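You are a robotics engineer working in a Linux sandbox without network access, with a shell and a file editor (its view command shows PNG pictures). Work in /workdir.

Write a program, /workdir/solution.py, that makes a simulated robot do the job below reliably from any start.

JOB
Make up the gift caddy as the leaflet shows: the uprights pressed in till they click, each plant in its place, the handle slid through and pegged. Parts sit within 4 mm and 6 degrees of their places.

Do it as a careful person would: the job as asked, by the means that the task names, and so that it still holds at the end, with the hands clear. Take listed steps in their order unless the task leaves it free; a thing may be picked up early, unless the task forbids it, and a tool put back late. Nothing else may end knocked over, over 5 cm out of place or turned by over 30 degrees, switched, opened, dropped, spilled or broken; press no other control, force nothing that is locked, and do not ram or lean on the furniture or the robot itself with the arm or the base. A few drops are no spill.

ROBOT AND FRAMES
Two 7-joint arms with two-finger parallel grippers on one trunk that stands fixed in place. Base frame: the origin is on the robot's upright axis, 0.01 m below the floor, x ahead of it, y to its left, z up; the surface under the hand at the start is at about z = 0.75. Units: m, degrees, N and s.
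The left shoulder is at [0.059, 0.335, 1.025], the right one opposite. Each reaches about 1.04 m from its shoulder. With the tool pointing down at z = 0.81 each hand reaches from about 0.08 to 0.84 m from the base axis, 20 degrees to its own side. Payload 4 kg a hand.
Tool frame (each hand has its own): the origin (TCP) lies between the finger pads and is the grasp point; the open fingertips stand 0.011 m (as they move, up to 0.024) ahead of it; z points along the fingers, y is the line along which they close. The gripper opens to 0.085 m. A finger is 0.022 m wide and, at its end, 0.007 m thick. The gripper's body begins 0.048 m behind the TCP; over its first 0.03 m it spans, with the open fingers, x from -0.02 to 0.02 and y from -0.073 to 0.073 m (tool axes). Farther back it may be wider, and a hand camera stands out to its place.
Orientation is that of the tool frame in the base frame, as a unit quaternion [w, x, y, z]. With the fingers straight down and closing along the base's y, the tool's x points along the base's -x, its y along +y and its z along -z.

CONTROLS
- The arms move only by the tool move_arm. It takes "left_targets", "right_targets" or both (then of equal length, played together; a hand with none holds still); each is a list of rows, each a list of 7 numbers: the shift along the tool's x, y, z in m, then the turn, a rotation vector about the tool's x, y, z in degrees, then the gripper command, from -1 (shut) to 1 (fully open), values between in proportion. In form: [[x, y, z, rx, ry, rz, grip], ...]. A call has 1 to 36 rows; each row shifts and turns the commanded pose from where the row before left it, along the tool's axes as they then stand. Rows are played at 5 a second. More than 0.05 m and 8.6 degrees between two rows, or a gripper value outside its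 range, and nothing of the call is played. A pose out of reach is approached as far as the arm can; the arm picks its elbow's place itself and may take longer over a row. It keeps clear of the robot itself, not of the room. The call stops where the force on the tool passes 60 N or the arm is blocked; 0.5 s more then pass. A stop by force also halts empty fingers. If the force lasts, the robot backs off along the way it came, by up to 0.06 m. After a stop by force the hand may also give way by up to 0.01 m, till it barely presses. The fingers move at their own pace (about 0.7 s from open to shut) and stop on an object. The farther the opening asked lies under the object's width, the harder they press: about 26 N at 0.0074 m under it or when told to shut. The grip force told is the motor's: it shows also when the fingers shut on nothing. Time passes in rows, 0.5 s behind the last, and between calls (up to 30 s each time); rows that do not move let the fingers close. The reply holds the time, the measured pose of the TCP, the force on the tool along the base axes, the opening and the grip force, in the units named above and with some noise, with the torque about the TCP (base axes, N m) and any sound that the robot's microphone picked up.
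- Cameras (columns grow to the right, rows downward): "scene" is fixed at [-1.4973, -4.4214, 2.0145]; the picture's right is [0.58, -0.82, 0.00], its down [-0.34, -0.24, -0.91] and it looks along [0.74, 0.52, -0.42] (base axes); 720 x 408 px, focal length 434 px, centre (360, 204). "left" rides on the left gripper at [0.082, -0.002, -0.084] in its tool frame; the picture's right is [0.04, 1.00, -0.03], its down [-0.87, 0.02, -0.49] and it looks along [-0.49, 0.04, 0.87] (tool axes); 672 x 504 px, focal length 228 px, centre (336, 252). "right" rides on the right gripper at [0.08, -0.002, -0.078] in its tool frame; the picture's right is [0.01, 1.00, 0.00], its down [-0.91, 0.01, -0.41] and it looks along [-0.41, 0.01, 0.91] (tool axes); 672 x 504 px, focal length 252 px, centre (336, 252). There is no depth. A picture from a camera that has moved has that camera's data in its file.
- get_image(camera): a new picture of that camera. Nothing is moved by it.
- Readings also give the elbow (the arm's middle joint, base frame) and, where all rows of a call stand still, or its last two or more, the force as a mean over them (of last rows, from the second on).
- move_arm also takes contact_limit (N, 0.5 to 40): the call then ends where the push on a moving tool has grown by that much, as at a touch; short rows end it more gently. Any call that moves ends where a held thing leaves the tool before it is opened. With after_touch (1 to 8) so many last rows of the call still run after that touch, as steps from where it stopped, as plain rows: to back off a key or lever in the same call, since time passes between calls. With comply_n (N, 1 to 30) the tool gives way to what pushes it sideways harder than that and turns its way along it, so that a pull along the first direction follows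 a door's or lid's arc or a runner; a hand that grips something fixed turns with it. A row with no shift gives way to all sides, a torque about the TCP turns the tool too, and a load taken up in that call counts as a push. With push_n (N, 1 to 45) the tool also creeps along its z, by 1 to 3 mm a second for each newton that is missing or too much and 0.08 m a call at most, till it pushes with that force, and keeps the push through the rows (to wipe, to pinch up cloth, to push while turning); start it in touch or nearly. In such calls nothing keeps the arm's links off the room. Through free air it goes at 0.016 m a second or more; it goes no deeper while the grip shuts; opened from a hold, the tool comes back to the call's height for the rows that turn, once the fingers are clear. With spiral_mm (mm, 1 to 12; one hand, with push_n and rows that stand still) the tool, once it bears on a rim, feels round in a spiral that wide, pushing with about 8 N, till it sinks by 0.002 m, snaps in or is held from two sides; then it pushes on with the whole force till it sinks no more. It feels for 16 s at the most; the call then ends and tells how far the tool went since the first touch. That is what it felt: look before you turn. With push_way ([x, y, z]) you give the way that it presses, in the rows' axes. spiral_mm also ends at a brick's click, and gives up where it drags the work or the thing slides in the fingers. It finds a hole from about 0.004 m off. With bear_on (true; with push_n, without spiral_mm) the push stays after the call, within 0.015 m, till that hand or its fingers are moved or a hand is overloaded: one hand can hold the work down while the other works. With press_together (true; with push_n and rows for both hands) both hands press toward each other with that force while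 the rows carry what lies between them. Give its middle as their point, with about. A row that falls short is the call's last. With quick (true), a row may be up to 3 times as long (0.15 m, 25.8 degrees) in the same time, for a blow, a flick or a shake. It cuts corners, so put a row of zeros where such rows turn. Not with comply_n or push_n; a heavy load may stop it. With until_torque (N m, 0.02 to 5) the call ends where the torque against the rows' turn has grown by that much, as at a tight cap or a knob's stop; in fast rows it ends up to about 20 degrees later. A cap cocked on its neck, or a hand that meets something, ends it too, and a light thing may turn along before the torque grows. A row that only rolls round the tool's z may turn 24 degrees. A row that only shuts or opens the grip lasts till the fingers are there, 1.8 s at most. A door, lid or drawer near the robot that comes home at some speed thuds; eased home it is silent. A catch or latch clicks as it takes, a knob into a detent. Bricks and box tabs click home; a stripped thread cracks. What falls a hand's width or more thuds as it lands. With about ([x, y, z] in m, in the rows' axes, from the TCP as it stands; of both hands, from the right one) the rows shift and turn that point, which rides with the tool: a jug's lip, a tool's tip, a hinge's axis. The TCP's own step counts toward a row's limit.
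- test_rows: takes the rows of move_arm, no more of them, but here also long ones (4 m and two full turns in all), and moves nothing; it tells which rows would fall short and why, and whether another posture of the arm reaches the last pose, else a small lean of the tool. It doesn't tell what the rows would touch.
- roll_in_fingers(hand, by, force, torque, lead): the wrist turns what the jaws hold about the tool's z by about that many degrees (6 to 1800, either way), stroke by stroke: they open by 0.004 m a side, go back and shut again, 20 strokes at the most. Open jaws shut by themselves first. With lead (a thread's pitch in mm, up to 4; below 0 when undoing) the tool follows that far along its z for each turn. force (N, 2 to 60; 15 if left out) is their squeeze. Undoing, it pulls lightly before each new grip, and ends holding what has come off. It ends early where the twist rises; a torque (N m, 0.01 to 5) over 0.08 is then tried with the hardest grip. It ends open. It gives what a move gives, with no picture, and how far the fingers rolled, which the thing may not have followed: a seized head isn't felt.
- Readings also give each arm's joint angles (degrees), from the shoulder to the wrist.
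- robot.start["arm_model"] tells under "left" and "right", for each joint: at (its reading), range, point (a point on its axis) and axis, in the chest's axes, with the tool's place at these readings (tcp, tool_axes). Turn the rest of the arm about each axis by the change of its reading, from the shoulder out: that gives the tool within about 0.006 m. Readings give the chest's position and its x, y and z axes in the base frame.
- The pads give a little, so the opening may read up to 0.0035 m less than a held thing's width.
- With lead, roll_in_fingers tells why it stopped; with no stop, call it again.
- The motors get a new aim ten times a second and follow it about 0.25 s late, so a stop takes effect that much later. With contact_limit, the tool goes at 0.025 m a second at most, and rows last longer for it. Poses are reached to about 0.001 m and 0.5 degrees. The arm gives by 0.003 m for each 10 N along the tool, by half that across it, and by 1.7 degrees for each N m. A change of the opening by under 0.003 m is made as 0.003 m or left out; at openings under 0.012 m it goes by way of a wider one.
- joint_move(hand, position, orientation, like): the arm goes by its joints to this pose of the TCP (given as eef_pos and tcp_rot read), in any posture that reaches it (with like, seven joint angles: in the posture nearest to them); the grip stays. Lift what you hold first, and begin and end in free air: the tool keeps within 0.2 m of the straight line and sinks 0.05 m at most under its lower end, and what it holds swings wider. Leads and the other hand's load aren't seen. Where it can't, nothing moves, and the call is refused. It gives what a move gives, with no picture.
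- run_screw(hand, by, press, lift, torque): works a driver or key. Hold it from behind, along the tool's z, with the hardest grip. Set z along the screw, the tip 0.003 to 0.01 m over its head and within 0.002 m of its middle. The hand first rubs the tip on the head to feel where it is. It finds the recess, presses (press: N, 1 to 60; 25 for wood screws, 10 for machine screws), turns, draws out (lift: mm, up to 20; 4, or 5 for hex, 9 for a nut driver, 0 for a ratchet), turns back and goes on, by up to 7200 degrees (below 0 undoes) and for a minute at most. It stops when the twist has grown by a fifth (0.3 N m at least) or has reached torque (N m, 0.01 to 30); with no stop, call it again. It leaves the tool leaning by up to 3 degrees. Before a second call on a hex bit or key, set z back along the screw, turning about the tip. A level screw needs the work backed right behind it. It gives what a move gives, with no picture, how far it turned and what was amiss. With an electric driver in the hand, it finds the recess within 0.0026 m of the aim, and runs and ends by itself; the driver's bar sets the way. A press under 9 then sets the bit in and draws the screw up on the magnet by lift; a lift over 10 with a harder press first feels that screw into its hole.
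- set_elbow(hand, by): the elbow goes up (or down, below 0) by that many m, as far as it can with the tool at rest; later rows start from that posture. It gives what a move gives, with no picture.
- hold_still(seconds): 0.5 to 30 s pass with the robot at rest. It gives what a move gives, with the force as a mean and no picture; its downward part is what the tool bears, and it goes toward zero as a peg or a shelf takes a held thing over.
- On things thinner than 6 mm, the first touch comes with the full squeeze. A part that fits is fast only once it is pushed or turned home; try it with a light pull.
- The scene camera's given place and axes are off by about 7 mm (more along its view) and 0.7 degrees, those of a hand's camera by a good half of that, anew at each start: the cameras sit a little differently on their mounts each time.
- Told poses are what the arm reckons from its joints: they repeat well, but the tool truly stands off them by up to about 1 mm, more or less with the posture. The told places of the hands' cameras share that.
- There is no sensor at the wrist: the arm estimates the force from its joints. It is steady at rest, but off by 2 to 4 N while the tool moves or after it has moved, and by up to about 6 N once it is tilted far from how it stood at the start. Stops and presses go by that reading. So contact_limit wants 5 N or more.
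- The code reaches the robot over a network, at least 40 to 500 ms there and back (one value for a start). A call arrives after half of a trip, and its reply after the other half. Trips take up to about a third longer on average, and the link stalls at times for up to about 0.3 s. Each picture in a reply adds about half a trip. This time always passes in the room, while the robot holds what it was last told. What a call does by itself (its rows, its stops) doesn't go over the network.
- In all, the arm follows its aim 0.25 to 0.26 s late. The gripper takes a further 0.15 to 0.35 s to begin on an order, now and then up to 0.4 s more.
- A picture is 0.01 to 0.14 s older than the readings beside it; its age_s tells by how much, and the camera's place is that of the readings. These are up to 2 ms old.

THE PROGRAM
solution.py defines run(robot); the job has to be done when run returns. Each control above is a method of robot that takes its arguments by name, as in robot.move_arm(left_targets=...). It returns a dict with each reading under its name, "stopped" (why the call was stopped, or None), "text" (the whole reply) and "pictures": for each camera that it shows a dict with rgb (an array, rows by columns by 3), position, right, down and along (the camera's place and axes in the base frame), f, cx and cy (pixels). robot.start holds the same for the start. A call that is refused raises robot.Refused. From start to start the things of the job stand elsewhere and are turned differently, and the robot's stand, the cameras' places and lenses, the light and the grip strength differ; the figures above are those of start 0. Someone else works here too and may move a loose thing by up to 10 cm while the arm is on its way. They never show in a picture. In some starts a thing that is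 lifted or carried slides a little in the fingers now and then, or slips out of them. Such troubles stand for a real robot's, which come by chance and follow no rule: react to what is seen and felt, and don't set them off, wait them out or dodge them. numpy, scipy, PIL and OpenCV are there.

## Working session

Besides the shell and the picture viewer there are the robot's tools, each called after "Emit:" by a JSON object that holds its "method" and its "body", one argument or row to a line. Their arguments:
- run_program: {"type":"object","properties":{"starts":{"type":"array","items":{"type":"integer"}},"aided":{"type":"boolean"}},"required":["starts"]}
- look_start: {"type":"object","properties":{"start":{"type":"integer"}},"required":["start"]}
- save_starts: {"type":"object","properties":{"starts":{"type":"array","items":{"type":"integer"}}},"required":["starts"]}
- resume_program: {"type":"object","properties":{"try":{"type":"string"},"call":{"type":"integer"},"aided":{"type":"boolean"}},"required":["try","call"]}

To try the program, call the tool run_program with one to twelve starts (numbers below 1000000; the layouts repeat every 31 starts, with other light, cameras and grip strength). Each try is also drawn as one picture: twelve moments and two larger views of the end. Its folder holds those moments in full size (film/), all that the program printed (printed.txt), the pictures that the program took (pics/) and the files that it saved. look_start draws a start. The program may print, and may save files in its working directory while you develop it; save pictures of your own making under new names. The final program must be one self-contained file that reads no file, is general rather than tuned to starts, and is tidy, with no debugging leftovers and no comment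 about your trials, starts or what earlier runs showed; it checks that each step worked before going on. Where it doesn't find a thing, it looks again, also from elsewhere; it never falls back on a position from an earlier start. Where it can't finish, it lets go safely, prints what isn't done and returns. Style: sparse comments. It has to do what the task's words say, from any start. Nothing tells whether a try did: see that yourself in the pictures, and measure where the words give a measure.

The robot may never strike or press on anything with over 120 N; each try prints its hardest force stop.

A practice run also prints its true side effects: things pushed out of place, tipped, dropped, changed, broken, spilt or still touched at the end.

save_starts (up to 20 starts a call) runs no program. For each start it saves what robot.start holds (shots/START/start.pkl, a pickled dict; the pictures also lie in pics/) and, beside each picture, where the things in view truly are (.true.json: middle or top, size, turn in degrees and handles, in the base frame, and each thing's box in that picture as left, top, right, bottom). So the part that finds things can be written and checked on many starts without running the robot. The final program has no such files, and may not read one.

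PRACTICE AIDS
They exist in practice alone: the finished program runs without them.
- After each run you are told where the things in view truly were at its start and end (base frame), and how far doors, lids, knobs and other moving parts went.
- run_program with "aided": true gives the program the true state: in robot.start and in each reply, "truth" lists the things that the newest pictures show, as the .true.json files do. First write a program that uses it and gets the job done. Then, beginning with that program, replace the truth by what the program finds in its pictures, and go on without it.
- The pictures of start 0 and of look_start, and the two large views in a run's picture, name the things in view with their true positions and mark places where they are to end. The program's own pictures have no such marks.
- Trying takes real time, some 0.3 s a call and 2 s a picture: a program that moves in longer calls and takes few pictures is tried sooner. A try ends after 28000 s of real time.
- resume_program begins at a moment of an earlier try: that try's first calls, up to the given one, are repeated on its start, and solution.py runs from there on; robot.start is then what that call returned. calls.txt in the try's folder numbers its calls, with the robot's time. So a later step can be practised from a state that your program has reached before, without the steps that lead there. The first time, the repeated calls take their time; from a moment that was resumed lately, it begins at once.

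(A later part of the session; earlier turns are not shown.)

```bash
cd /workdir/dev && cat p4_scene.py
```

```text
# ---------------------------------------------------------------- the scene

class Seat:
    """A place in the caddy, in its frame. `part` is what is in it, `done` that this is home."""

    def __init__(self, step, shape, *at):
        self.step, self.shape, self.at = step, shape, np.array(at)
        self.part, self.done = None, False


def leaflet_steps():
    bar = SLOT_FLOOR + WINDOW_Z
    return ([Seat(2, UPRIGHT, x, 0, SLOT_FLOOR) for x in (-SLOT_X, SLOT_X)]
            + [Seat(3, plant, k * POT_X, POT_Y, POT_FLOOR) for k, plant in zip((-1, 0, 1), (WHITE, RED, PURPLE))]
            + [Seat(4, plant, k * POT_X, -POT_Y, POT_FLOOR) for k, plant in zip((-1, 0, 1), (PURPLE, RED, WHITE))]
            + [Seat(5, BAR, 0, 0, bar)]
            + [Seat(6, PEG, x, 0, bar + 0.01 - PIN) for x in (-BAR_HOLE, BAR_HOLE)])


def solid_of(things, *but):
    return union(t.solid for t in things if t not in but)


def share(views, thing, stuff, cover, core=None):
    """How much of the thing's core looks like that stuff, and how many sightings that rests on."""
    points, yes, seen = carry(thing.pose, (thing.shape.core if core is None else core) * thing.scale), 0.0, 1e-6
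    for view in views:
        pixels = view.project(points)
        open_ = sample(view.clear, pixels) * ~cover.hides(view.eye, points, 0.004)
        yes, seen = yes + (open_ * sample(view.masks[stuff], pixels)).sum(), seen + open_.sum()
    return yes / seen, seen / len(points)


def plant_kind(views, plant, cover):
    def tone(z):
        points = carry(plant.pose, np.c_[np.r_[circle(0.004, count=6), circle(0.01, count=12)], np.full(18, z)] * plant.scale)
        seen = [(tones(sample(v.smooth, v.project(points))) - v.lens.cast)[
            (sample(v.clear, v.project(points)) > 0.9) & ~cover.hides(v.eye, points)] for v in views]
        return np.median(np.concatenate(seen + [np.zeros((1, 3))]), 0)

    leaves, crown = tone(0.075), tone(0.105)
    if crown[0] < 0.17:
        return WHITE
    return RED if crown[0] - crown[1] > 0.45 or crown[0] - leaves[0] > 0.5 else PURPLE


class Scene:
    """What is known about the bench."""

    def __init__(self):
        self.table, self.scale = 0.745, 1.0
        self.caddy = self.leaflet = None
        self.loose, self.clutter, self.seats = [], NOTHING, leaflet_steps()
        self.bar_seat = next(seat for seat in self.seats if seat.shape is BAR)
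        self.bare = np.zeros((0, 3))

    def place(self, seat):
        """Where a seat's part belongs; the pegs' places go with the handle."""
        if seat.shape is PEG and self.bar_seat.part:
            return self.bar_seat.part.like(self.caddy.pose) @ frame((seat.at - self.bar_seat.at) * self.scale)
        return self.caddy.pose @ frame(seat.at * self.scale)

    @property
    def fitted(self):
        return [seat.part for seat in self.seats if seat.part]

    @property
    def things(self):
        return [self.caddy, *self.loose, *self.fitted]

    @property
    def due(self):
        step = min((seat.step for seat in self.seats if not seat.done), default=0)
        return [seat for seat in self.seats if seat.step == step and not seat.done]

    def cover(self, *but):
        return union(t.shape.cover.at(t.pose, t.scale) for t in self.things if t not in but)

    def obstacles(self, *but):
        if self.caddy is None:
            return box((0.3, -1, 0), (1.2, 1, self.table + 0.22)) + box((0.86, -0.6, 0), (1.2, 0.3, self.table + 0.32))
        room = box((0.2, -2, 0), (2, 2, self.table)) + box((WALL + 0.06, -2, 0), (2, 2, 2))
        return room + self.clutter + self.leaflet.solid + solid_of(self.things, *but)

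    def over_bench(self, points):
        return Delaunay(self.bare[:, :2]).find_simplex(points[..., :2]) >= 0

    def filling(self, seats):
        return union(seat.shape.solid.at(self.place(seat), self.scale) for seat in seats)

    def move(self, thing, pose):
        """Notes a thing's new pose; the caddy takes its parts along, and the handle its pegs."""
        for part in self.fitted if thing is self.caddy else ():
            part.pose = pose @ inv(thing.pose) @ part.pose
        thing.pose = pose
        for seat in self.seats if thing.shape is BAR else ():
            if seat.shape is PEG and seat.part:
                seat.part.pose = shifted(seat.part.pose, (self.place(seat) - seat.part.pose)[:3, 3] * (1, 1, 0))

    def settle_in(self, seat):
        """Notes that a seat's part is down at its place."""
        seat.part.pose = shifted(seat.part.pose, (self.place(seat) - seat.part.pose)[2, 3] * Z)

    def read(self, views, held=()):
        """Finds everything in views that cover the bench."""
        first = self.caddy is None
        if first:
            balance(views, self.table)
            for lens in dict.fromkeys(v.lens for v in views):
                find_mount([v for v in views if v.lens is lens])
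        self.loose = list(held)
        self.find_caddy(views)
        self.find_leaflet(views)
        for seat in self.seats:
            if seat.part and not self.check(views, seat):
                seat.part, seat.done = None, False
        self.find_wood(views)
        if first:
            self.table = settle(views, self.things, self.table, (3, 2))
            self.scale = self.caddy.scale
        self.find_plants(views)
        self.find_potted(views)
        self.find_pegs(views)
        grid = ground(*WIDE, 0.01, self.table)
        bench = cv2.medianBlur(hull(views, "bench", grid, solid_of(self.things)), 3)
        self.bare = grid[cv2.erode(bench, np.ones((9, 9)), borderValue=0) > 0.5]
        if not held:
            self.find_strays(views)
            self.find_clutter(views)

    def check(self, views, seat):
        """Sees whether a seat's part is home; returns False if it isn't there at all."""
        part, cover = seat.part, self.cover(seat.part)
        if part.shape in PLANTS:
            there, seen = share(views, part, "plant", cover)
            note("check", part.shape.name, there, seen)
            return (there > 0.4 or seen < 0.5) and (len(views) < 9 or self.stands(views, part, 0.65))
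        if not in_sight(views, part, cover):
            return True
        seen = copy(part)
        play = {UPRIGHT: (1, 1, 4, 0.3, 0.3, 0.3), BAR: (3, 1, 1, 0.5, 0.5, 0.5), PEG: (1, 1, 10, 1, 1, 0)}[part.shape]
        quality = fit(views, seen, play, (10, 6, 3, 2), cover, frame(part.middle, self.caddy.pose[:3, :3]))
        if part.shape is BAR:
            quality = min(quality, fit_bar(views, seen, cover, views[0].focus) + 0.15)
        note("check", seen, quality, part.pose)
        if quality < 0.45:
            return False
        self.move(part, seen.pose)
        off = carry(inv(self.place(seat)), part.pose[:3, 3])
        note("off", off * 1000)
        seat.done = {UPRIGHT: seat.done and off[2] < 0.007, BAR: abs(off[0]) < (0.0028 if seat.done else 0.002),
                     PEG: off[2] < 0.0038}[part.shape]
        if part.shape is UPRIGHT and seat.done:
            self.settle_in(seat)
        return True

    def stands(self, views, plant, least):
        """Whether a seated plant's crown shows over its pot, and not rather to one side."""
        levels = (0.094, 0.1, 0.106) if plant.shape is RED else (0.07, 0.082, 0.094)
        crown = np.array([(x, y, z) for x, y in circle(0.008, count=6) for z in levels]) * plant.scale
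        crowns = np.array([carry(plant.pose @ T, crown) for T in [frame()] + [frame(0.02 * Z, R @ turn(Y, 40)) for R in spins(16)]])
        straight, *leaning = (hull(views, "plant", crowns, self.cover(plant)) * (solid_of(self.things, plant).distance(crowns) > 0.005)).mean(1)
        note(0.4 < straight < 0.92, "askew", plant.shape.name, straight, max(leaning))
        return straight > max(least, max(leaning) - 0.12)

    def wanted(self, *shapes):
        return sum(seat.shape in shapes and not seat.part for seat in self.seats) - sum(t.shape in shapes for t in self.loose)

    def find_caddy(self, views):
        first, caddy = self.caddy is None, copy(self.caddy)
        if first or fit(views, caddy, cover=self.cover(self.caddy)) < 0.6:
            _, pose = search(views, "green", CADDY.solid.at(frame(), self.scale), [0.037], self.table, range(0, 180, 4), step=0.004)[0]
            caddy = Thing(CADDY, pose, self.scale)
            if first:
                fit(views, caddy, (20, 20, 10, 0.03, 0.03, 10), (14, 8), stretch=0.05)
                self.table = settle(views, [caddy], caddy.pose[2, 3], (8, 4, 2))
                self.scale = caddy.scale
            caddy.pose = caddy.like(frame(R=turn(Z, -90)) if first else self.caddy.pose)
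            parts = NOTHING if first else solid_of(self.fitted).at(caddy.pose @ inv(self.caddy.pose))
            if fit(views, caddy, reaches=(10, 5, 2), cover=parts) < 0.5:
                raise Trouble("the caddy isn't in sight")
        self.caddy = self.caddy or caddy
        self.move(self.caddy, caddy.pose)

    def find_leaflet(self, views):
        _, pose = search(views, "paper", box((0.005, -0.21, 0), (0.03, 0.21, 0.1)), [0.015], self.table, range(-45, 46, 3),
                         area=((0.6, -0.65), (1.05, 0.4)), step=0.004)[0]
        tries = [self.leaflet] * bool(self.leaflet) + [Thing(LEAFLET, pose @ frame((-back, 0, 0.004))) for back in (0, 0.03, 0.06, 0.09)]
        self.leaflet = max(tries, key=lambda t: fit(views, t, (20, 20, 1, 0.03, 1, 10), (20, 12, 6, 3, 2), self.cover(), t.pose, 0.06))

    def keep(self, found, shapes, least, apart):
        """Takes the best of the (quality, thing) pairs that lie apart."""
        kept = []
        note(bool(found), "found", shapes[0].stuff, np.array(sorted(q for q, _ in found)[::-1][:8]) * 10)
        for quality, thing in sorted(found, key=lambda pair: -pair[0]):
            if quality > least and self.wanted(*shapes) > 0 and all(dist(thing.middle, k.middle) > apart for k in kept):
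                kept.append(thing)
                self.loose.append(thing)
        return kept

    def find_wood(self, views):
        s, cover, found = self.scale, self.cover(), []
        for score, pose in search(views, "wood", drum(0.022, 0, 0.2), [0.135 * s, 0.176 * s], self.table, count=6, apart=0.04):
            if score > 0.15 and self.wanted(UPRIGHT) and solid_of(self.fitted).distance(pose[:3, 3] + 0.14 * Z) > 0.015:
                for yaw in range(0, 180, 20):
                    upright = Thing(UPRIGHT, frame(pose[:3, 3] + IN_HOLDER * s * Z, turn(Z, yaw)), s)
                    found.append((fit(views, upright, (20, 20, 0.2, 1, 1, 15), (10, 6, 3, 2), cover), upright))
        for upright in self.keep(found, [UPRIGHT], 0.55, 0.03):
            self.adopt(upright)
        cover, found = self.cover(), []
        for _, pose in search(views, "wood", BAR.solid.at(frame(0.01 * s * Z), s), [0.016], self.table, range(0, 180, 2),
                              2 * self.wanted(BAR), 0.05, cover=cover):
            for rest in BAR.rests:
                bar = Thing(BAR, pose @ frame(rest[:3, 3] * s, rest[:3, :3]), s)
                found.append((fit(views, bar, cover=cover), bar))
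        self.keep(found, [BAR], 0.65, 0)

    def find_potted(self, views):
        """Finds plants that are in the caddy's holes without having been seen to go there."""
        for seat in self.seats:
            if seat.shape in PLANTS and not seat.part and self.wanted(*PLANTS) > 0:
                plant = Thing(seat.shape, self.place(seat), self.scale)
                plant.shape = plant_kind(views, plant, self.cover())
                if self.stands(views, plant, 0.89):
                    self.loose.append(plant)
                    self.adopt(plant)

    def find_plants(self, views):
        cover, plants = self.cover() + self.leaflet.solid, []
        for score, pose in search(views, "plant", RED.solid.at(frame(), self.scale), [0.02, 0.05, 0.085], self.table,
                                  count=8, apart=0.045, cover=cover):
            crown = hull(views, "plant", carry(pose, np.c_[circle(0.008, count=6), np.full(6, 0.085)]), cover).mean()
            if self.caddy.solid.distance(pose[:3, 3]) > 0.01 and crown > 0.5 and score > 0.42:
                plants.append(Thing(PURPLE, pose, self.scale))
        found = [(fit(views, plant, (5, 5, 0.1, 0.03, 0.03, 0), (4, 3, 2), cover + solid_of(plants, plant)), plant) for plant in plants]
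        for plant in self.keep(found, PLANTS, 0.4, 0.045):
            plant.shape = plant_kind(views, plant, self.cover(plant))

    def find_pegs(self, views):
        cover, found = self.cover() + self.leaflet.solid, []
        for score, pose in search(views, "red", PEG.solid.at(frame(), self.scale), [0.035 * self.scale], self.table, count=6,
                                  apart=0.02, area=(BENCH[0], (0.95, 0.42)), cover=cover, step=0.002):
            peg = Thing(PEG, pose, self.scale)
            if score > 0.25 and (solid_of(self.things) + self.leaflet.solid).distance(peg.point(0, 0, 0.035)) > 0.004:
                found.append((score * fit(views, peg, (5, 5, 0.1, 0.03, 0.03, 0), (4, 3, 2), cover), peg))
        for seat in self.seats if self.bar_seat.part else ():
            if seat.shape is PEG and not seat.part:
                peg = Thing(PEG, self.place(seat), self.scale)
                if hull(views, "red", carry(peg.pose, PEG.core * self.scale), cover).mean() > 0.5:
                    found.append((fit(views, peg, (2, 2, 3, 1, 1, 0), (4, 3, 2), cover), peg))
        for peg in self.keep(found, [PEG], 0.35, 0.016):
            self.adopt(peg)

    def find_strays(self, views):
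        """Finds what is still missing, however it lies."""
        rng = np.random.default_rng(0)
        for shapes in (PLANTS, [UPRIGHT], [BAR], [PEG]):
            for _ in range(self.wanted(*shapes)):
                shape = max(shapes, key=self.wanted)
                known, cover = solid_of(self.things) + self.leaflet.solid, self.cover() + self.leaflet.solid
                grid = np.stack([ground(*WIDE, 0.008, self.table + z) for z in np.arange(0.006, 0.22, 0.008)])
                filled = hull(views, shape.stuff, grid, cover)
                taken = (filled > 0.6) & (grid[..., 1] < self.bare[:, 1].max() + 0.1)
                taken[taken] = known.distance(grid[taken]) > 0.003
                labels, _ = ndimage.label(taken)
                sizes = np.bincount(labels[taken], filled[taken] ** 4, 1)
                floor, found = box((-2, -2, 0), (2, 2, self.table - 0.004)), []
                guesses = sorted((guess for label in np.argsort(-sizes)[:6] if sizes[label] >= np.prod(shape.size) / 0.008 ** 3 / 12
                                  for guess in tumble(views, shape, self.scale, grid[labels == label], floor + cover, cover, rng)),
                                 key=lambda guess: -guess[0])
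                flips = (np.eye(3), turn(X, 180), turn(X, 90) if shape is BAR else turn(Y, 180))[:3 - shape.round]
                for k, (score, pose) in enumerate(guesses + guesses[:4] * 10):
                    if k >= len(guesses) and any(quality > 0.66 for quality, _ in found):
                        break
                    for flip in flips:
                        middle, jolt = shape.middle * self.scale, rng.normal(size=6) * (*shape.size * 100, 12, 12, 12) * (k >= len(guesses))
                        thing = Thing(shape, pose @ frame(middle, flip) @ nudge(jolt) @ frame(-middle), self.scale)
                        quality = fit(views, thing, (8, 8, 8, 8, 8, 8), (12, 8, 5, 3, 2), cover, frame(thing.middle))
                        if (floor + known).distance(thing.solid.balls(0.004)[0]).min() < 0.01:
                            found.append((quality * min(1, 2 * score), thing))
                for thing in self.keep(found, shapes, 0.45, np.inf):
                    if shape.round:
                        down = -thing.pose[2, :3]
                        thing.pose = thing.pose @ frame(R=turn(Z, heading(down)))
                    if shape in PLANTS and self.wanted(*shapes):
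                        thing.shape = plant_kind(views, thing, cover)
                    lowest = carry(thing.pose, shape.outline[:, :3] * self.scale)[:, 2].min() - self.table
                    thing.pose = shifted(thing.pose, -lowest * (lowest < 0.004) * Z)
                    note("stray", thing, 1, thing.pose)
                    self.adopt(thing)

    def adopt(self, thing):
        """Notes a part that is in a seat already, or partly in."""
        for seat in self.seats:
            if seat.shape is thing.shape and not seat.part:
                place = self.place(seat)
                off = inv(place) @ thing.like(place)
                if thing.shape is BAR:
                    ends = carry(off, np.outer((-1, 1), X) * BAR_END * self.scale)
                    windows = [[np.interp(x, ends[:, 0], ends[:, k], 1, 1) for k in (1, 2)] for x in np.array([-1, 1]) * SLOT_X * self.scale]
                    inside = min(map(dist, windows)) < 0.005
                else:
                    inside = dist(off[:2, 3]) < 0.004 and off[2, 3] < (0.002 if thing.shape in PLANTS else 0.02) and off[2, 2] > 0.98
                if inside:
                    self.loose.remove(thing)
                    seat.part, seat.done = thing, thing.shape in PLANTS
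                    return

    def find_clutter(self, views):
        """Boxes round what else is on the bench; the broad one is the uprights' flat holder."""
        grid, uprights = ground(*WIDE, 0.005, self.table + 0.013), [t for t in self.loose if t.shape is UPRIGHT and t.pose[2, 2] > 0.9]
        taken = (hull(views, "other", grid, solid_of(self.things)) > 0.7) | (solid_of(uprights).distance(grid) < 0.006)
        behind, beside, _ = np.moveaxis(carry(inv(self.leaflet.pose), grid), -1, 0)
        taken &= (solid_of(self.things, *uprights).distance(grid) > 0.008) & ((behind < -0.01) | (np.abs(beside) > 0.27)) & self.over_bench(grid)
        count, labels = cv2.connectedComponents(opened(taken.astype(np.uint8), 5))
        self.clutter, known = NOTHING, solid_of(self.things, *uprights).balls(0.004)[0]
        for label in range(1, count):
            spots = grid[labels == label][:, :2]
            variance, axes = np.linalg.eigh(np.cov(spots.T))
            half = np.sqrt(3 * variance) + (0, 0.003)
            if half[1] > 0.022:
                pose = frame((*spots.mean(0), self.table), turn(Z, heading(axes[:, 0])))
                bounds, near = np.array([-half, half]), carry(inv(pose), known)
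                for point in near[(np.abs(near) < (*half, 0.015)).all(1), :2]:  # no box takes in a known thing
                    side, axis = divmod(np.abs(bounds - point).argmin(), 2)
                    bounds[side, axis] = np.sign(bounds[side, axis]) * np.clip(abs(point[axis]), half[axis] - 0.008, abs(bounds[side, axis]))
                self.clutter += box((*bounds[0], 0), (*bounds[1], 0.029 if half[0] > 0.035 else 0.05)).at(pose)
```

```bash
cd /workdir/dev && cat p5_plan.py
```

```text
# ---------------------------------------------------------------- planning

STAND = box((-0.25, -0.45, 0), (0.18, 0.45, 0.76)) + rod((-0.13, 0, 0.7), (-0.13, 0, 1.6), 0.06)
BEST_STANCE = 3.5
BAR_RUN = BAR_END + SLOT_X + 0.03


def spread(poses, points):
    return np.einsum("nij,kj->nki", poses[:, :3, :3], points) + poses[:, None, :3, 3]


def room(poses, balls, obstacles):
    """The clearance of balls that ride with the tool, for each pose."""
    return (obstacles.distance(spread(poses, balls[0])) - balls[1]).min(1)


def elbow_room(arm, joints, obstacles):
    links, radii = arm.chain.balls(*arm.chain.forward(joints)[1:])
    return (obstacles.distance(links) - radii).min(-1)


def stances(arm, ways, opening, obstacles, count=100):
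    """The best ways (rows of poses, the first in free air): their indices, the joints at their starts and their worth."""
    q, worth = arm.chain.styles(ways)
    able = np.flatnonzero(worth.max(1) > -np.inf)
    worth -= arm.shyness(ways[:, 0])[:, None]
    gap = np.min([room(poses, hand_balls(round(opening * 1000)), obstacles) for poses in ways[able, 1:].swapaxes(0, 1)], 0)
    worth[able] += np.where(gap > 0.001, 2 * np.minimum(gap / 0.007, 1) + 0.5 * np.minimum(gap / 0.02, 1), -np.inf)[:, None]
    way, style = np.unravel_index(np.argsort(-worth, axis=None)[:count], worth.shape)
    keep = (worth[way, style] > -np.inf) & (elbow_room(arm, q[way, style], obstacles).min(1) > 0.005)
    return way[keep], q[way, style][keep, 0], worth[way, style][keep]


def raised(poses, by):
    """Poses drawn out of the work: upward, or backward where one finger is lower than the other."""
    return shifted(poses, by * np.where(np.abs(poses[..., 2:3, 1]) < 0.2, Z, -poses[..., :3, 2]))


def pick_opening(grip, scale):
    return min(grip.width * scale + (0.016 if grip.width > 0.04 else 0.024), OPEN)


def put_opening(grip, scale):
    return grip.width * scale + 0.009


class Errand:
    """A thing's way to a seat, or to a spot on the bench. `pick_turn` and `turn` choose among its like sides,
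    `mouth` is the seat's depth and `short` how far from home the hand has to leave it."""

    def __init__(self, scene, thing, seat=None, spot=None):
        self.scene, self.thing, self.seat, self.spot = scene, thing, seat, spot
        shape = thing.shape
        self.sliding = bool(seat) and shape is BAR
        self.pick_lift = 0.11 if shape is UPRIGHT else 0.15
        self.lift = {UPRIGHT: 0.1, BAR: 0.04, PEG: 0.06}.get(shape, 0.15) if seat else 0.15
        self.mouth = {UPRIGHT: CADDY_TOP - SLOT_FLOOR, PEG: PIN}.get(shape, CADDY_TOP - POT_FLOOR) * thing.scale * bool(seat)
        self.plain = thing.pose[2, 2] > 0.99
        self.low = self.plain and shape in PLANTS and thing.pose[2, 3] < scene.table + 0.003
        self.worth = -np.inf
        self.arm = self.grip = self.pick_turn = self.pick_joints = self.turn = self.joints = self.short = None

    @property
    def place(self):
        return self.scene.place(self.seat) if self.seat else self.spot

    @property
    def home(self):
        return self.place @ self.turn

    @property
    def height(self):
        return self.thing.pose[2, 3] - self.home[2, 3]

    def tool(self, up):
        return shifted(self.home, up * Z) @ inv(self.arm.hold)

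    def picks(self, arm, grip, obstacles):
        thing = self.thing
        sides = thing.pose @ thing.shape.turns
        poses = sides @ grip.pose(thing.scale)
        ways = np.stack([raised(poses, self.pick_lift), raised(poses, 0.05), poses], 1)
        way, joints, worth = stances(arm, ways, pick_opening(grip, thing.scale), obstacles)
        glancing = (sides[way, 2, :3] @ grip.towards > -0.6) & (grip.past == 0)
        return way, joints, worth - 3 * np.abs(poses[way, 2, 1]) - 5 * glancing

    def puts(self, arm, tool, opening, obstacles):
        """Stances for setting the thing down with the tool at that pose in its frame, each with how far short it stops."""
        shape, s = self.thing.shape, self.thing.scale
        homes = self.place @ shape.turns
        out = -homes[:, :3, 0] if self.sliding else Z
        out_of_view = self.sliding * 10 * max(np.linalg.norm(spread(homes, [SLOT_X * X]) - arm.shoulder * (1, -1, 1), axis=2).max() - 0.85, 0)
        found = []
        for k, short in enumerate({UPRIGHT: (0,), BAR: (0, 0.038 * s), PEG: (0, 0.017 * s)}.get(shape, (0, 0.016)) if self.seat else (0,)):
            ends = shifted(homes @ tool, short * out)
            run = [shifted(homes @ tool, t * BAR_RUN * s * out) for t in (1, 0.7, 0.4)] if self.sliding else [shifted(ends, self.lift * Z)]
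            way, joints, worth = stances(arm, np.stack(run + [raised(ends, self.lift / 2), ends], 1), opening, obstacles)
            found.append((way, joints, worth - k * (4 if shape is PEG else 0.8) - out_of_view, np.full(len(way), short)))
        return [np.concatenate(column) for column in zip(*found)]

    def pair(self, arm, grip, tool, picks, obstacles):
        """Keeps the best match of these pick stances with a put stance, if it beats the plan so far."""
        way, joints, worth = picks
        put_way, put_joints, put_worth, short = self.puts(arm, tool, put_opening(grip, self.thing.scale), obstacles)
        apart = np.abs(joints[:, None] - put_joints)
        total = worth[:, None] + put_worth - apart.max(2) / 400 - apart.sum(2) / 1200 - grip.cost
        total[(joints[:, None, [1, 5]] * put_joints[:, [1, 5]] < 0).any(2)] -= 3
        if total.max(initial=-np.inf) > self.worth:
            i, j = np.unravel_index(total.argmax(), total.shape)
            turns = self.thing.shape.turns
            self.worth, self.arm, self.grip, self.pick_turn, self.pick_joints = total[i, j], arm, grip, turns[way[i]], joints[i]
            self.turn, self.joints, self.short = turns[put_way[j]], put_joints[j], short[j]

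    def plan(self, arms):
        thing = self.thing
        obstacles = self.scene.obstacles(thing) + STAND
        for arm in arms:
            if arm.held is thing:
                self.plain = self.low = False
                self.pair(arm, arm.grasp, inv(arm.hold), ([0], arm.joints[None], np.full(1, 3.0)), obstacles)
                return self
        for grip, arm in itertools.product(thing.shape.grips, arms):
            if 2 * BEST_STANCE - grip.cost > self.worth:
                picks = self.picks(arm, grip, obstacles)
                if len(picks[0]):
                    self.pair(arm, grip, grip.pose(thing.scale), picks, obstacles)
        return self


class Stroke(Errand):
    """A further push of the handle once it is in the uprights."""
    GRIPS = bar_grips(-0.141, -0.085, -0.03, 0.03, 0.085, 0.141)

    def plan(self, arms):
        bar, gap = self.thing, self.place[:3, 3] - self.thing.pose[:3, 3]
        forward = frame(R=turn(Z, 180 * (gap @ self.place[:3, 0] < 0)))
        bar.pose = bar.like(self.place @ forward)
        obstacles = self.scene.obstacles(bar) + STAND
        options = list(itertools.product(self.GRIPS, BAR.turns[::2], (1, 0.6, 0.3)))
        starts = np.array([bar.pose @ side @ grip.pose(bar.scale) for grip, side, _ in options])
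        run = [shifted(starts, t * np.outer([part for *_, part in options], gap)) for t in np.linspace(0, 1, 8)]
        ways = np.stack([raised(starts, self.pick_lift), raised(starts, 0.05), *run, raised(run[-1], self.lift)], 1)
        for arm in arms:
            for way, joints, worth in zip(*stances(arm, ways, 0.04, obstacles, 2000)):
                grip, side, part = options[way]
                if worth - grip.cost + 5 * part > self.worth:
                    self.worth, self.arm, self.grip, self.pick_joints = worth - grip.cost + 5 * part, arm, grip, joints
                    self.pick_turn, self.turn, self.short = side, forward @ side, (1 - part) * dist(gap)
        return self


def best_order(scene, arms):
    """The seats whose turn it is, in the order that leaves the hands the most room."""
    @lru_cache(None)
    def leeway(seat, filled):
        s, best = scene.scale, -np.inf
        obstacles = scene.obstacles() + STAND + scene.filling(filled)
        errand = Errand(scene, Thing(seat.shape, frame(), s), seat)
        for grip, arm in itertools.product(seat.shape.grips, arms):
            if BEST_STANCE - grip.cost > best:
                best = (errand.puts(arm, grip.pose(s), put_opening(grip, s), obstacles)[2] - grip.cost).max(initial=best)
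        return round(best, 1)

    orders = itertools.permutations(sorted(scene.due, key=lambda seat: -scene.place(seat)[0, 3]))
    return max(orders, key=lambda seats: sorted(leeway(seat, frozenset(seats[:k])) for k, seat in enumerate(seats)))


def hemmed_in(scene, thing, arms):
    """Whether a loose thing would be hard to take once the caddy is full."""
    errand, obstacles = Errand(scene, thing), scene.obstacles(*scene.loose) + STAND + scene.filling(scene.seats)
    return not any((errand.picks(arm, grip, obstacles)[2] > 1).any() for grip, arm in itertools.product(thing.shape.grips, arms))


def relay(scene, thing, seats, arms, rng):
    """An errand to a bare spot, where possible one from which the thing can be taken to one of the seats."""
    shape, fallback = thing.shape, None
    obstacles = solid_of(scene.things, thing) + scene.clutter + scene.leaflet.solid
    spots = scene.bare[np.argsort(np.linalg.norm(scene.bare - (*scene.caddy.pose[:2, 3] * (0.8, 0.5), scene.table), axis=1)
                                  + rng.uniform(0, 0.2, len(scene.bare)))]
    tries = 0
    for spot in spots:
        rest = shape.rests[tries // 20]
        moved = Thing(shape, frame(spot, turn(Z, rng.uniform(0, 360))) @ frame(rest[:3, 3] * thing.scale, rest[:3, :3]), thing.scale)
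        points, radii = moved.solid.balls()
        if (obstacles.distance(points) - radii).min() > 0.025 and scene.caddy.solid.distance(points).min() > 0.05:
            first = Errand(scene, thing, spot=moved.pose).plan(arms)
            if not first.plain or thing.pose[2, 3] > scene.table + 0.015:
                fallback = max(first, fallback or first, key=lambda e: e.worth)
            if first.arm and all(Errand(scene, moved, seat).plan(arms).arm for seat in seats[:1]):
                return first
            tries += 1
            if tries == 30:
                break
    return fallback


def fingertips_at(point, pitches):
    """Poses all round in which the lowest of the shut fingertips is at the point."""
    axes = [tool_down(yaw, pitch) for yaw in range(0, 360, 15) for pitch in pitches]
    return np.array([frame(point - R @ (np.clip(-R[2, 0] * 0.1, -0.011, 0.011), 0, fingertip(0)), R) for R in axes])


def press_stance(arms, top, obstacles):
    """The arm, pose and joints with which shut fingertips come down on a point."""
    poses, best = fingertips_at(top, leans(0, 12, 24, 36)), (-np.inf, None, None, None)
    for arm in arms:
        for way, joints, worth in zip(*stances(arm, np.stack([shifted(poses, 0.06 * Z), poses], 1), 0.0, obstacles, 2000)):
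            worth -= angle(poses[way, :3, 2], -Z) / 30 + np.abs(joints - arm.joints).max() / 100
            best = max(best, (worth, arm, poses[way], joints), key=lambda option: option[0])
    return best[1:]


def sweep_stance(scene, thing, arms, rng):
    """The arm, poses and first joints with which shut fingertips push a thing to where it is easier to take."""
    points, radii = thing.solid.balls(0.006)
    others, obstacles = solid_of(scene.things, thing) + scene.clutter + scene.leaflet.solid, scene.obstacles(thing) + STAND
    pushes = np.array(spins(24))[:, None, :, 0] * np.linspace(0, 0.15, 16)[:, None]
    gaps, spots = (others.distance(points + pushes[:, :, None]) - radii).min(2), thing.middle + pushes
    gains = 3 * np.minimum(gaps, 0.04) - np.linalg.norm(spots - spots.clip((0.5, -0.5, 0), (0.65, 0.25, 2)), axis=2)
    gains[~np.logical_and.accumulate(gaps > min(gaps[0, 0], 0) - 0.004, 1) | (spots[..., 0] < min(thing.middle[0], 0.45))] = -np.inf
    spot = np.r_[thing.middle[:2], points[:, 2].min() + min(0.3 * np.ptp(points[:, 2]), 0.015)]
    tips = fingertips_at(spot, leans(0, 15, 30, 45, 60))
    for k in np.argsort(rng.uniform(0, 0.03, 24) - gains.max(1)):
        push, aside = pushes[k, gains[k].argmax()], rng.choice(leans(0, 0.01), len(tips))
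        if dist(push) > 0.025:
            starts, near = shifted(tips, np.outer(aside, np.cross(Z, unit(push)))), np.ones(len(tips), bool)
            while near.any():
                starts[near] = shifted(starts[near], -0.005 * unit(push))
                near[near] = np.minimum(*(room(shifted(starts[near], up * Z), hand_balls(0), thing.solid) for up in (0, 0.03))) < 0.004
            ways = np.stack([shifted(starts, t * push + up * Z) for t, up in ((0, 0.1), (0, 0.05), (0, 0), (0.3, 0), (0.7, 0), (1, 0), (1, 0.1))], 1)
            options = [(worth - 3 * tips[way, 2, 2] - 200 * abs(aside[way]), arm, ways[way], joints) for arm in arms
                       for way, joints, worth in zip(*stances(arm, ways, 0.0, obstacles, 1000))]
            if options:
                return max(options, key=lambda option: option[0])[1:]
    return None, None, None


def vantages(arm, probes, wish, obstacles, cover):
    """Yields poses and joints, best first, from which the arm's camera sees the probes; `wish` rates directions."""
    sights = np.array([turn(Z, yaw) @ turn(Y, -rise)[:, 0] for rise in range(5, 86, 16)
                       for yaw in np.arange(0, 360, 20 / np.cos(np.radians(rise)))])
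    target, least = probes.mean(0), 2.2 * np.linalg.norm(probes - probes.mean(0), axis=1).max()
    poses, bonus = [], []
    for sight, liking in zip(sights, wish(sights)):
        for reach in (0.14, 0.18, 0.23, 0.3, 0.4):
            eye = target + reach * sight
            if liking > -3 and reach > least and cover.hides(eye, probes).mean() < 0.3:
                axes = swing(Z, -sight) @ np.array(spins(10))
                poses += [frame(eye - R @ arm.mount[:3, 3], R) for R in axes]
                bonus += [liking - reach / 0.1 - 3 * cover.hides(eye, probes).mean()] * len(axes)
    poses = np.reshape(poses, (-1, 4, 4))
    ways = np.stack([shifted(poses, t * (Z - 0.5 * poses[:, :3, 2])) for t in (0, 0.07, 0.15)], 1)
    q, worth = arm.chain.styles(ways)
    _, elbow, wrist = arm.chain.forward(q[:, :, 0])
    crowding = np.maximum(0.28 - arm.chain.side * elbow[..., 1], 0) + np.maximum(0.2 - wrist[..., 0] - arm.chain.side * wrist[..., 1], 0)
    worth += (bonus - arm.shyness(poses))[:, None] - np.abs(q[:, :, 0] - arm.joints).max(2) / 200 - crowding / 0.08
    given = []
    for k in np.argsort(-worth.max(1))[:(worth.max(1) > -np.inf).sum()]:
        joints = q[k, worth[k].argmax()]
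        if all(np.abs(joints[0] - other).max() > 25 for other in given):
            if min(room(ways[k], hand_balls(85, 0.025), obstacles).min(), elbow_room(arm, joints, obstacles).min()) > 0.025:
                given.append(joints[0])
                yield poses[k], joints[0]


def route(chain, start, goal, balls, obstacles, loaded, rng, bench=None):
    """Postures between which the arm can swing in straight joint moves; the goal is the last.
    With `bench` (a Scene) the load is carried upright and as low over it as there is room for."""
    def survey(q):
        T, elbow, wrist = chain.forward(q)
        links, radii = chain.balls(elbow, wrist)
        points = spread(T, balls[0])
        gaps = obstacles.distance(np.concatenate([points, links], 1)) - np.r_[balls[1], radii]
        return T, gaps.min(1), (points[..., 2] - balls[1]).min(1)

    both = np.array([start, goal])
    ends, end_gap, end_low = survey(both)
    lean = angle(ends[:, :3, 2], -Z).max() + (25 if loaded else 120)

    def fine(q):
        T, gap, low = survey(q)
        away = np.linalg.norm(T[:, None, :3, 3] - ends[:, :3, 3], axis=-1) + np.abs(q[:, None] - both).max(-1) / 1000
        need = np.minimum((np.minimum(end_gap, 0.009 if bench else 1) - 0.003 + 0.1 * away).min(1), 0.012 if bench else 0.025)
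        return (gap > need) & (low > min(end_low.min() - 0.015, 0.96)) & (angle(T[:, :3, 2], -Z) < lean)

    def toll(a, b):
        """The cost of going between postures; 0 where joint_move wouldn't take the straight way."""
        T = chain.forward(a[..., None, :] + np.linspace(0, 1, 9)[:, None] * (b - a)[..., None, :])[0]
        p = T[..., :3, 3] - T[..., :1, :3, 3]
        line = unit(p[..., -1:, :])
        along = np.clip((p * line).sum(-1), 0, np.linalg.norm(p[..., -1:, :], axis=-1))
        bulge = np.linalg.norm(p - along[..., None] * line, axis=-1).max(-1)
        risk = (np.maximum(T[..., 2, 3] - ends[:, 2, 3].min(), 0) / 0.025 + angle(T[..., 2, :3], ends[1, 2, :3]) / 6).mean(-1)
        cost = (np.linalg.norm(a - b, axis=-1) + 30) * (1 + risk * bool(bench))
        return cost * (bulge < 0.1) * (p[..., 2].min(-1) > np.minimum(p[..., -1, 2], 0) - 0.035)

    def passable(a, b):
        return fine(np.linspace(a, b, int(np.abs(a - b).max() / (1.5 if bench else 4)) + 4)).all()

    def like(q, poses):
        options = chain.inverse(poses[:, None], chain.STYLES)
        return options[np.arange(len(poses)), np.abs(options - q[..., None, :]).max(2).argmin(1)]

    def overhead(scatter):
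        by = rng.uniform(0, 0.3, (2, 180, 1)) * (Z - ends[:, None, :3, 2] * rng.uniform(0, 1, (2, 180, 1)) + rng.normal(0, 0.15, (2, 180, 3)))
        near, far = (np.r_[[q] * 20, like(q, shifted(T, back))] for q, T, back in zip(both, ends, by))
        t = np.clip(rng.uniform(-0.25, 1.25, (200, 1)) + rng.normal(0, scatter / 120, (200, 7)), 0, 1)
        return rng.permutation(near + t * (far - near) + rng.normal(size=(200, 7)) * scatter * rng.uniform(0, 1, (200, 1)))

    def aside(scatter):
        levels = bench.table + np.array([0.03, 0.07, 0.16, 0.22])
        t, by = np.clip(rng.uniform(-0.25, 1.5, (200, 1)), 0, 1), rng.normal(0, 0.06 + scatter / 400, (200, 3))
        by[:, 2] = rng.choice(levels[:2 + scatter // 15], 200)
        t[:8, 0], by[:8] = (0, 1) * 4, np.outer(np.repeat(levels, 2) + scatter / 2000, Z)
        q = start + t * (goal - start)
        T = chain.forward(q)[0]
        T[:, :3, :3], T[:, 2, 3] = turn(np.cross(T[:, :3, :3] @ ends[1, 2, :3], Z), 58) @ T[:, :3, :3], ends[1, 2, 3] - end_low[1]
        return like(q, shifted(T, by))[bench.over_bench(T[:, :3, 3] + by) | (by[:, 0] == 0)]

    if not bench and toll(start, goal) and passable(start, goal):
        return [goal]
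    nodes, free, blocked = both, set(), set()
    for scatter in (4, 7, 10, 14, 20, 30) if bench else (4, 10, 20, 30):
        fresh = aside(scatter) if bench else overhead(scatter)
        fresh = fresh[chain.ease(fresh) > -0.1]
        nodes = np.r_[nodes, fresh[fine(fresh)][:90 if bench else 45]]
        spots = chain.forward(nodes)[0][:, :3, 3]
        cost = 1.0 * (np.linalg.norm(spots[:, None] - spots, axis=-1) < (0.17 if bench else 9))
        cost[cost > 0] = toll(*nodes[np.argwhere(cost).T])
        for hop in blocked:
            cost[hop] = cost[hop[::-1]] = 0
        for _ in range(400 if bench else 150):
            length, before = dijkstra(cost, indices=0, return_predecessors=True)
            if np.isinf(length[1]):
                break
            path = [1]
            while path[0]:
                path.insert(0, before[path[0]])
            for hop in list(zip(path, path[1:]))[::-1]:
                if hop not in free and not passable(*nodes[list(hop)]):
                    blocked.add(hop)
                    cost[hop] = cost[hop[::-1]] = 0
                    cost[list(hop)] *= 1.03
                    break
                free.add(hop)
            else:
                return list(nodes[path[1:]])
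    return None
```

```bash
cd /workdir/dev && sed -n 1,290p p6_job.py
```

```text
# ---------------------------------------------------------------- the job

SURVEY = {"right": [(0.46, -0.26, 1.08, -20, 24), (0.50, -0.10, 1.08, -5, 14), (0.58, -0.12, 1.09, -80, 5), (0.65, -0.25, 1.10, 180, -6),
                    (0.62, -0.52, 1.10, 170, 0), (0.58, -0.60, 1.09, 80, 8), (0.46, -0.56, 1.08, 20, 10)],
          "left": [(0.47, 0.36, 1.08, -40, 12), (0.60, 0.42, 1.09, 275, 5), (0.65, 0.18, 1.10, 180, -6), (0.56, 0.06, 1.08, 80, 2),
                   (0.52, -0.02, 1.08, 5, 10), (0.45, 0.12, 1.08, 15, 26)]}
TIME_LIMIT, STALLS = 7000, 8


def must(why, what):
    if why:
        raise Trouble(f"{what}: {why}")


class Job:
    def __init__(self, robot):
        self.rig, self.scene, self.rng = Rig(robot), Scene(), np.random.default_rng(0)
        self.arms = list(self.rig.arms.values())
        self.surveys = self.stalls = 0

    @property
    def held(self):
        return [arm.held for arm in self.arms if arm.held]

    @property
    def in_time(self):
        return self.rig.reply["time_s"] < TIME_LIMIT

    def other(self, arm):
        return self.rig.arms[OTHER[arm.name]]

    def around(self, arm):
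        return self.scene.obstacles(arm.held) + STAND + self.other(arm).solid()

    # ---- moving about

    def travel(self, arm, goal, joints=None, bench=None):
        """Takes the hand through free air."""
        q, worth = arm.chain.styles(goal[None, None])
        near = np.abs(q[0, :, 0] - (arm.joints if joints is None else joints)).max(1) / (400 if joints is None else 5)
        joints = q[0, (np.maximum(worth[0], -2) - near).argmax(), 0]
        arm.haven, arm.bound, why = None, goal, "no free way"
        for _ in range(3):
            balls = arm.balls(0 if bench else 0.03)
            for hop in route(arm.chain, arm.joints, joints, balls, self.around(arm), bool(arm.held), self.rng, bench) or ():
                why = arm.swing_to(goal if np.array_equal(hop, joints) else arm.chain.forward(hop)[0], hop)
                if why:
                    break
            if not why:
                arm.haven = goal
                return
            note("travel", why)
            if not any(harmless in why for harmless in ("no free way", "refused", "left the tool")):
                raise Trouble(f"the {arm.name} hand didn't get through: {why}")
        raise NoWay(f"no way for the {arm.name} hand")

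    def park(self, arm):
        """Takes a hand out of the way; with a load it stays over the bench."""
        spot = (0.5, 0.45 * SIDE[arm.name] - 0.08, self.scene.table + 0.38) if arm.held else (0.28, 0.72 * SIDE[arm.name], 1.1)
        if dist(arm.pose[:3, 3], spot) > 0.02:
            poses = np.array([frame(spot, R @ (arm.pose[:3, :3] if arm.held else tool_down(0))) for R in spins(12)])
            q, worth = arm.chain.styles(poses[:, None])
            k, style = np.unravel_index((worth - np.abs(q[:, :, 0] - arm.joints).max(2) / 150).argmax(), worth.shape)
            self.travel(arm, poses[k], q[k, style, 0])

    # ---- looking

    def survey(self):
        """Looks over the whole bench, each time from slightly different places."""
        views = []
        for arm in self.arms[::-1]:
            if not arm.held:
                self.park(self.other(arm))
                for stop in SURVEY[arm.name]:
                    x, y, z, yaw, pitch = stop + self.rng.uniform(-1, 1, 5) * (0.03, 0.03, 0, 10, 3) * bool(self.surveys)
                    with suppress(NoWay):
                        views.append(self.look_from(arm, frame((x, y, z), tool_down(yaw, pitch))))
        self.surveys += 1
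        self.scene.read(views, self.held)

    def look_from(self, arm, goal, joints=None):
        self.travel(arm, goal, joints)
        arm.opening = OPEN
        arm.rest(3 if arm.width < OPEN - 0.003 else 1)
        return arm.snap()

    def look(self, arm):
        """A new picture, checked for things that have gone from their places."""
        arm.rest(loaded=True)
        view, scene = arm.snap(), self.scene
        for thing in [scene.caddy, *scene.loose]:
            if thing not in self.held and dist(view.eye, thing.middle) < 0.5:
                bare, seen = share([view], thing, "bench", scene.cover(thing))
                note(bare > 0.15 and seen > 0.3, "bare", thing.shape.name, bare, seen)
                if bare > 0.4 and seen > 0.5:
                    raise Trouble(f"the {thing.shape.name} is gone from its place")
        return view

    def watch(self, arm, probes, wish, keep_off):
        """A picture of the probes by a free hand."""
        worker = self.other(arm)
        cover = worker.solid() + solid_of(self.scene.things, worker.held)
        for liking in (wish, lambda d: wish(d) / 2):
            for goal, joints in itertools.islice(vantages(arm, probes, liking, self.around(arm) + keep_off, cover), 4):
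                with suppress(NoWay):
                    view = self.look_from(arm, goal, joints)
                    view.focus = probes.mean(0)
                    return view
        raise NoWay("no view of the work")

    def refit(self, views, thing):
        """Corrects a thing's pose; returns whether it was in sight."""
        scene = self.scene
        seen, cover = copy(thing), scene.cover(thing)
        if thing.shape in PLANTS and np.prod(share(views, thing, "bench", cover, POT_RINGS)) > 0.16 + 0.05 * self.stalls:
            raise Trouble(f"the {thing.shape.name} isn't where it was")
        if thing.shape in PLANTS or thing is scene.bar_seat.part or not in_sight(views, thing, cover):
            return False
        tilt = 0.3 if thing.shape is UPRIGHT or thing.pose[2, 2] < 0.9999 else 0.03
        quality = fit(views, seen, (3, 3, 0.5, tilt, tilt, 1), (8, 4, 2), cover)
        note("refit", seen, quality, thing.pose)
        if quality < 0.4 or thing.shape is BAR and end_agreement(views, seen, cover, views[0].focus) < 0.4 - 0.1 * self.stalls:
            raise Trouble(f"the {thing.shape.name} isn't where it was")
        scene.move(thing, seen.pose)
        return True

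    def feel_out(self, arm, views, slips):
        """Finds how the held thing sits in the fingers, trying these slips (mm across, mm down, degrees)."""
        thing, tool = arm.held, arm.pose
        cover = self.scene.cover(thing)
        play = (4, 2, 4, 3, 4, 0.1) if thing.shape in PLANTS else (4, 0.7, 4, 0.4, 4, 0.4)
        best = (0, thing.pose)
        for x, down, lean in slips:
            trial = Thing(thing.shape, shifted(tool @ nudge((x, 0, 0, 0, lean, 0)) @ arm.hold, -down / 1000 * Z), thing.scale)
            quality = fit(views, trial, play, (10, 6, 3, 2) if len(slips) > 1 else (4, 2), cover, tool)
            best = max(best, (quality - 0.03 * bool(x or down or lean), trial.pose), key=lambda pair: pair[0])
            if quality > 0.85:
                break
        note("in hand", Thing(thing.shape, best[1], thing.scale), best[0], thing.pose)
        if best[0] > 0.4:
            thing.pose = best[1]
            arm.take(thing)
        return best[0]

    # ---- handling

    def fetch(self, errand):
        arm, thing, grip = errand.arm, errand.thing, errand.grip
        thing.pose = thing.pose @ errand.pick_turn
        width, near = grip.width * thing.scale, 0.075 if thing.shape in (UPRIGHT, *PLANTS) else 0.04

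        def tool(up):
            return raised(thing.pose @ grip.pose(thing.scale), up)

        self.park(self.other(arm))
        self.travel(arm, tool(errand.pick_lift), errand.pick_joints)
        arm.opening = OPEN
        self.refit([self.look(arm)], thing)
        arm.opening = pick_opening(grip, thing.scale)
        must(arm.line(tool(near), 0.025), "on the way down")
        self.refit([self.look(arm)], thing)
        must(arm.line(tool(near - 0.005)), "on the way down")
        arm.feel(tool(0), 0.02)
        must(dist(arm.pose[:3, 3], tool(0)[:3, 3]) > 0.004 and "something is in the way", f"reaching round the {thing.shape.name}")
        if thing.shape in PLANTS:
            arm.grip(width)
            arm.snug()
            for _ in range(2):
                arm.shift(-0.003 * Z, 0.002, loaded=True)
                arm.shift(0.003 * Z, loaded=True)
                arm.snug()
        else:
            arm.grip(0.0)
            thing.pose = shifted(thing.pose, -carry(inv(arm.pose), thing.point(*grip.spot))[1] * arm.pose[:3, 1])
        note("grip", arm.width * 1000, width * 1000, arm.squeeze)
        if arm.squeeze < 8 or not (0.6 * width if thing.shape in PLANTS else width - 0.004) < arm.width < width + 0.005:
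            raise Trouble(f"the fingers didn't close on the {thing.shape.name}")
        arm.grasp = grip
        arm.take(thing)
        if thing in self.scene.loose:
            self.lift(errand)

    def lift(self, errand):
        arm, start = errand.arm, errand.arm.aim
        why = arm.shift(0.03 * Z, 0.008)
        if errand.plain and (why or arm.slid > 0.003):
            arm.line(start, 0.008, contact_limit=6)
            arm.let_go(pick_opening(errand.grip, errand.thing.scale))
            raise Trouble(f"the {errand.thing.shape.name} didn't hold")
        if errand.thing.shape in PLANTS:
            arm.snug()
        if not errand.low:
            must(arm.line(shifted(start, errand.pick_lift * Z), 0.03), "lifting")

    def bring(self, errand):
        """Takes the held thing over its place; a plant stays close to the bench, as it would roll away after a long fall."""
        arm = errand.arm
        if errand.low:
            try:
                with suppress(NoWay):
                    return self.travel(arm, errand.tool(errand.mouth + 0.033), errand.joints, self.scene)
            finally:
                arm.haven = shifted(arm.pose, max(errand.lift - errand.height, 0.02) * Z)
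            must(arm.line(arm.haven, 0.03), "lifting")
        self.travel(arm, errand.tool(errand.lift), errand.joints)

    def release(self, errand):
        arm = errand.arm
        arm.let_go(put_opening(errand.grip, errand.thing.scale))
        start = arm.pose
        arm.haven = raised(start, max(errand.lift, 0.08))
        if errand.seat:
            if not errand.seat.part:
                self.scene.loose.remove(errand.thing)
            errand.seat.part = errand.thing
            errand.seat.done = errand.thing.shape in (PEG, *PLANTS) or self.rig.clicked
            if not errand.sliding:
                errand.thing.pose = errand.home
        must(arm.line(raised(start, 0.02), 0.01) or arm.line(raised(start, errand.lift), 0.025), "drawing back")
        arm.haven = None

    def sink(self, errand, gap):
        """Feels the held thing down from `gap` over its seat; returns whether it went in."""
        arm, thing = errand.arm, errand.thing
        must(arm.close_in(errand.tool(errand.mouth + gap), arm.hold[:3, 3], -Z), "coming over the seat")
        arm.feel(shifted(arm.aim, ((errand.short or -0.004) - errand.height) * Z), 0.004)
        note("down", errand.height * 1000)
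        as_gripped = (arm.pose @ inv(arm.grasp.pose(thing.scale)) - errand.home)[2, 3]  # a plant may have slid down since
        left = as_gripped - 0.4 * errand.mouth if thing.shape in PLANTS else errand.height - 0.55 * errand.mouth * (thing.shape is UPRIGHT)
        if self.rig.clicked or errand.height < errand.short + 0.004 or left < 0.01:
            return True
        arm.shift(((errand.lift if thing.shape in PLANTS else errand.mouth + 0.015) - min(errand.height, errand.mouth)) * Z, 0.01)
        return False

    def views_of_load(self, errand):
        """Pictures of the held thing by both hands; a plant hides its pot from above, so that takes two from the side."""
        arm, thing, viewer = errand.arm, errand.thing, self.other(errand.arm)
        ring, across = np.c_[circle(1, count=4), np.zeros(4)], arm.pose[:3, 1]
        probes = np.r_[carry(thing.pose, ring * min(0.02, thing.shape.size[0] / 2) + 0.01 * Z),
                       carry(errand.place, ring * 0.008 + (errand.mouth + 0.005) * Z)[:4 * (thing.shape not in PLANTS)]]
        sweep = union((hand_solid(0.06) + HAND_FITTINGS).at(errand.tool(up)) for up in (0, errand.lift / 2))
        views = [self.look(arm), self.watch(viewer, probes, lambda d: 3 * np.abs(d @ across) - 3 - 2 * np.abs(d[:, 2] - 0.4), sweep)]
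        first = unit(views[1].eye - probes.mean(0))
        if thing.shape in PLANTS:
            with suppress(NoWay):
                views.append(self.watch(viewer, probes, lambda d: -4 * (d @ first) ** 2 - 2 * np.abs(d[:, 2] - 0.2), sweep))
        return views

    def aim_at_seat(self, errand, views, slips):
        """Measures the held thing against its seat."""
        scene, thing = self.scene, errand.thing
        marks = [scene.caddy] * self.refit(views, scene.caddy)
        if errand.seat and thing.shape is PEG:
            self.verify(scene.bar_seat, views)
            marks = [scene.bar_seat.part.near(errand.place[:3, 3], 0.05)]
        for view, mark in itertools.product(views, marks):
            register(view, mark, scene.cover(scene.caddy if mark is scene.caddy else scene.bar_seat.part))
        doubtful = thing.shape in PLANTS and errand.seat and not errand.plain
        if self.feel_out(errand.arm, views, slips) < (0.58 if doubtful else 0.4):
            raise Trouble(f"the {thing.shape.name} can't be made out in the fingers")
        note("miss", (errand.home - thing.pose)[:2, 3] * 1000, errand.height * 1000)

    def lower(self, errand):
        """Brings the held thing over its place and down; the other hand watches where that takes more care."""
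        arm, thing, viewer = errand.arm, errand.thing, self.other(errand.arm)
        self.park(viewer)
        self.bring(errand)
        if not errand.seat and (self.stalls > 3 or errand.spot[2, 2] < 0.9):
            return arm.feel(errand.tool(-0.02), 0.005)
        if errand.plain and thing.shape is not PEG:
            own = self.look(arm)
            if (self.refit([own], self.scene.caddy) or not errand.seat) and arm.slid < 0.002:
                if (errand.low or self.feel_out(arm, [own], STILL) > 0.8) and self.sink(errand, 0.018 if errand.low else 0.008):
                    return
        if errand.low:
            must(arm.shift((errand.lift - errand.height) * Z, 0.02), "lifting")
        planned = arm.hold
        self.aim_at_seat(errand, self.views_of_load(errand), SLID if errand.plain else SWUNG)
        moved = inv(planned) @ arm.hold
        if dist(rotvec(moved[:3, :3])) > 8:
            raise Trouble(f"the {thing.shape.name} has turned in the fingers")
        must(arm.line(errand.tool(errand.height), 0.02, 4), "over the seat")
        for _ in range(3):
            if errand.seat and thing.shape not in PLANTS:
                must(arm.line(errand.tool(errand.mouth + 0.012), 0.02, 4), "coming over the seat")
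                self.aim_at_seat(errand, [self.look(arm), viewer.snap()], STILL)
            if self.sink(errand, 0.004):
                return
```

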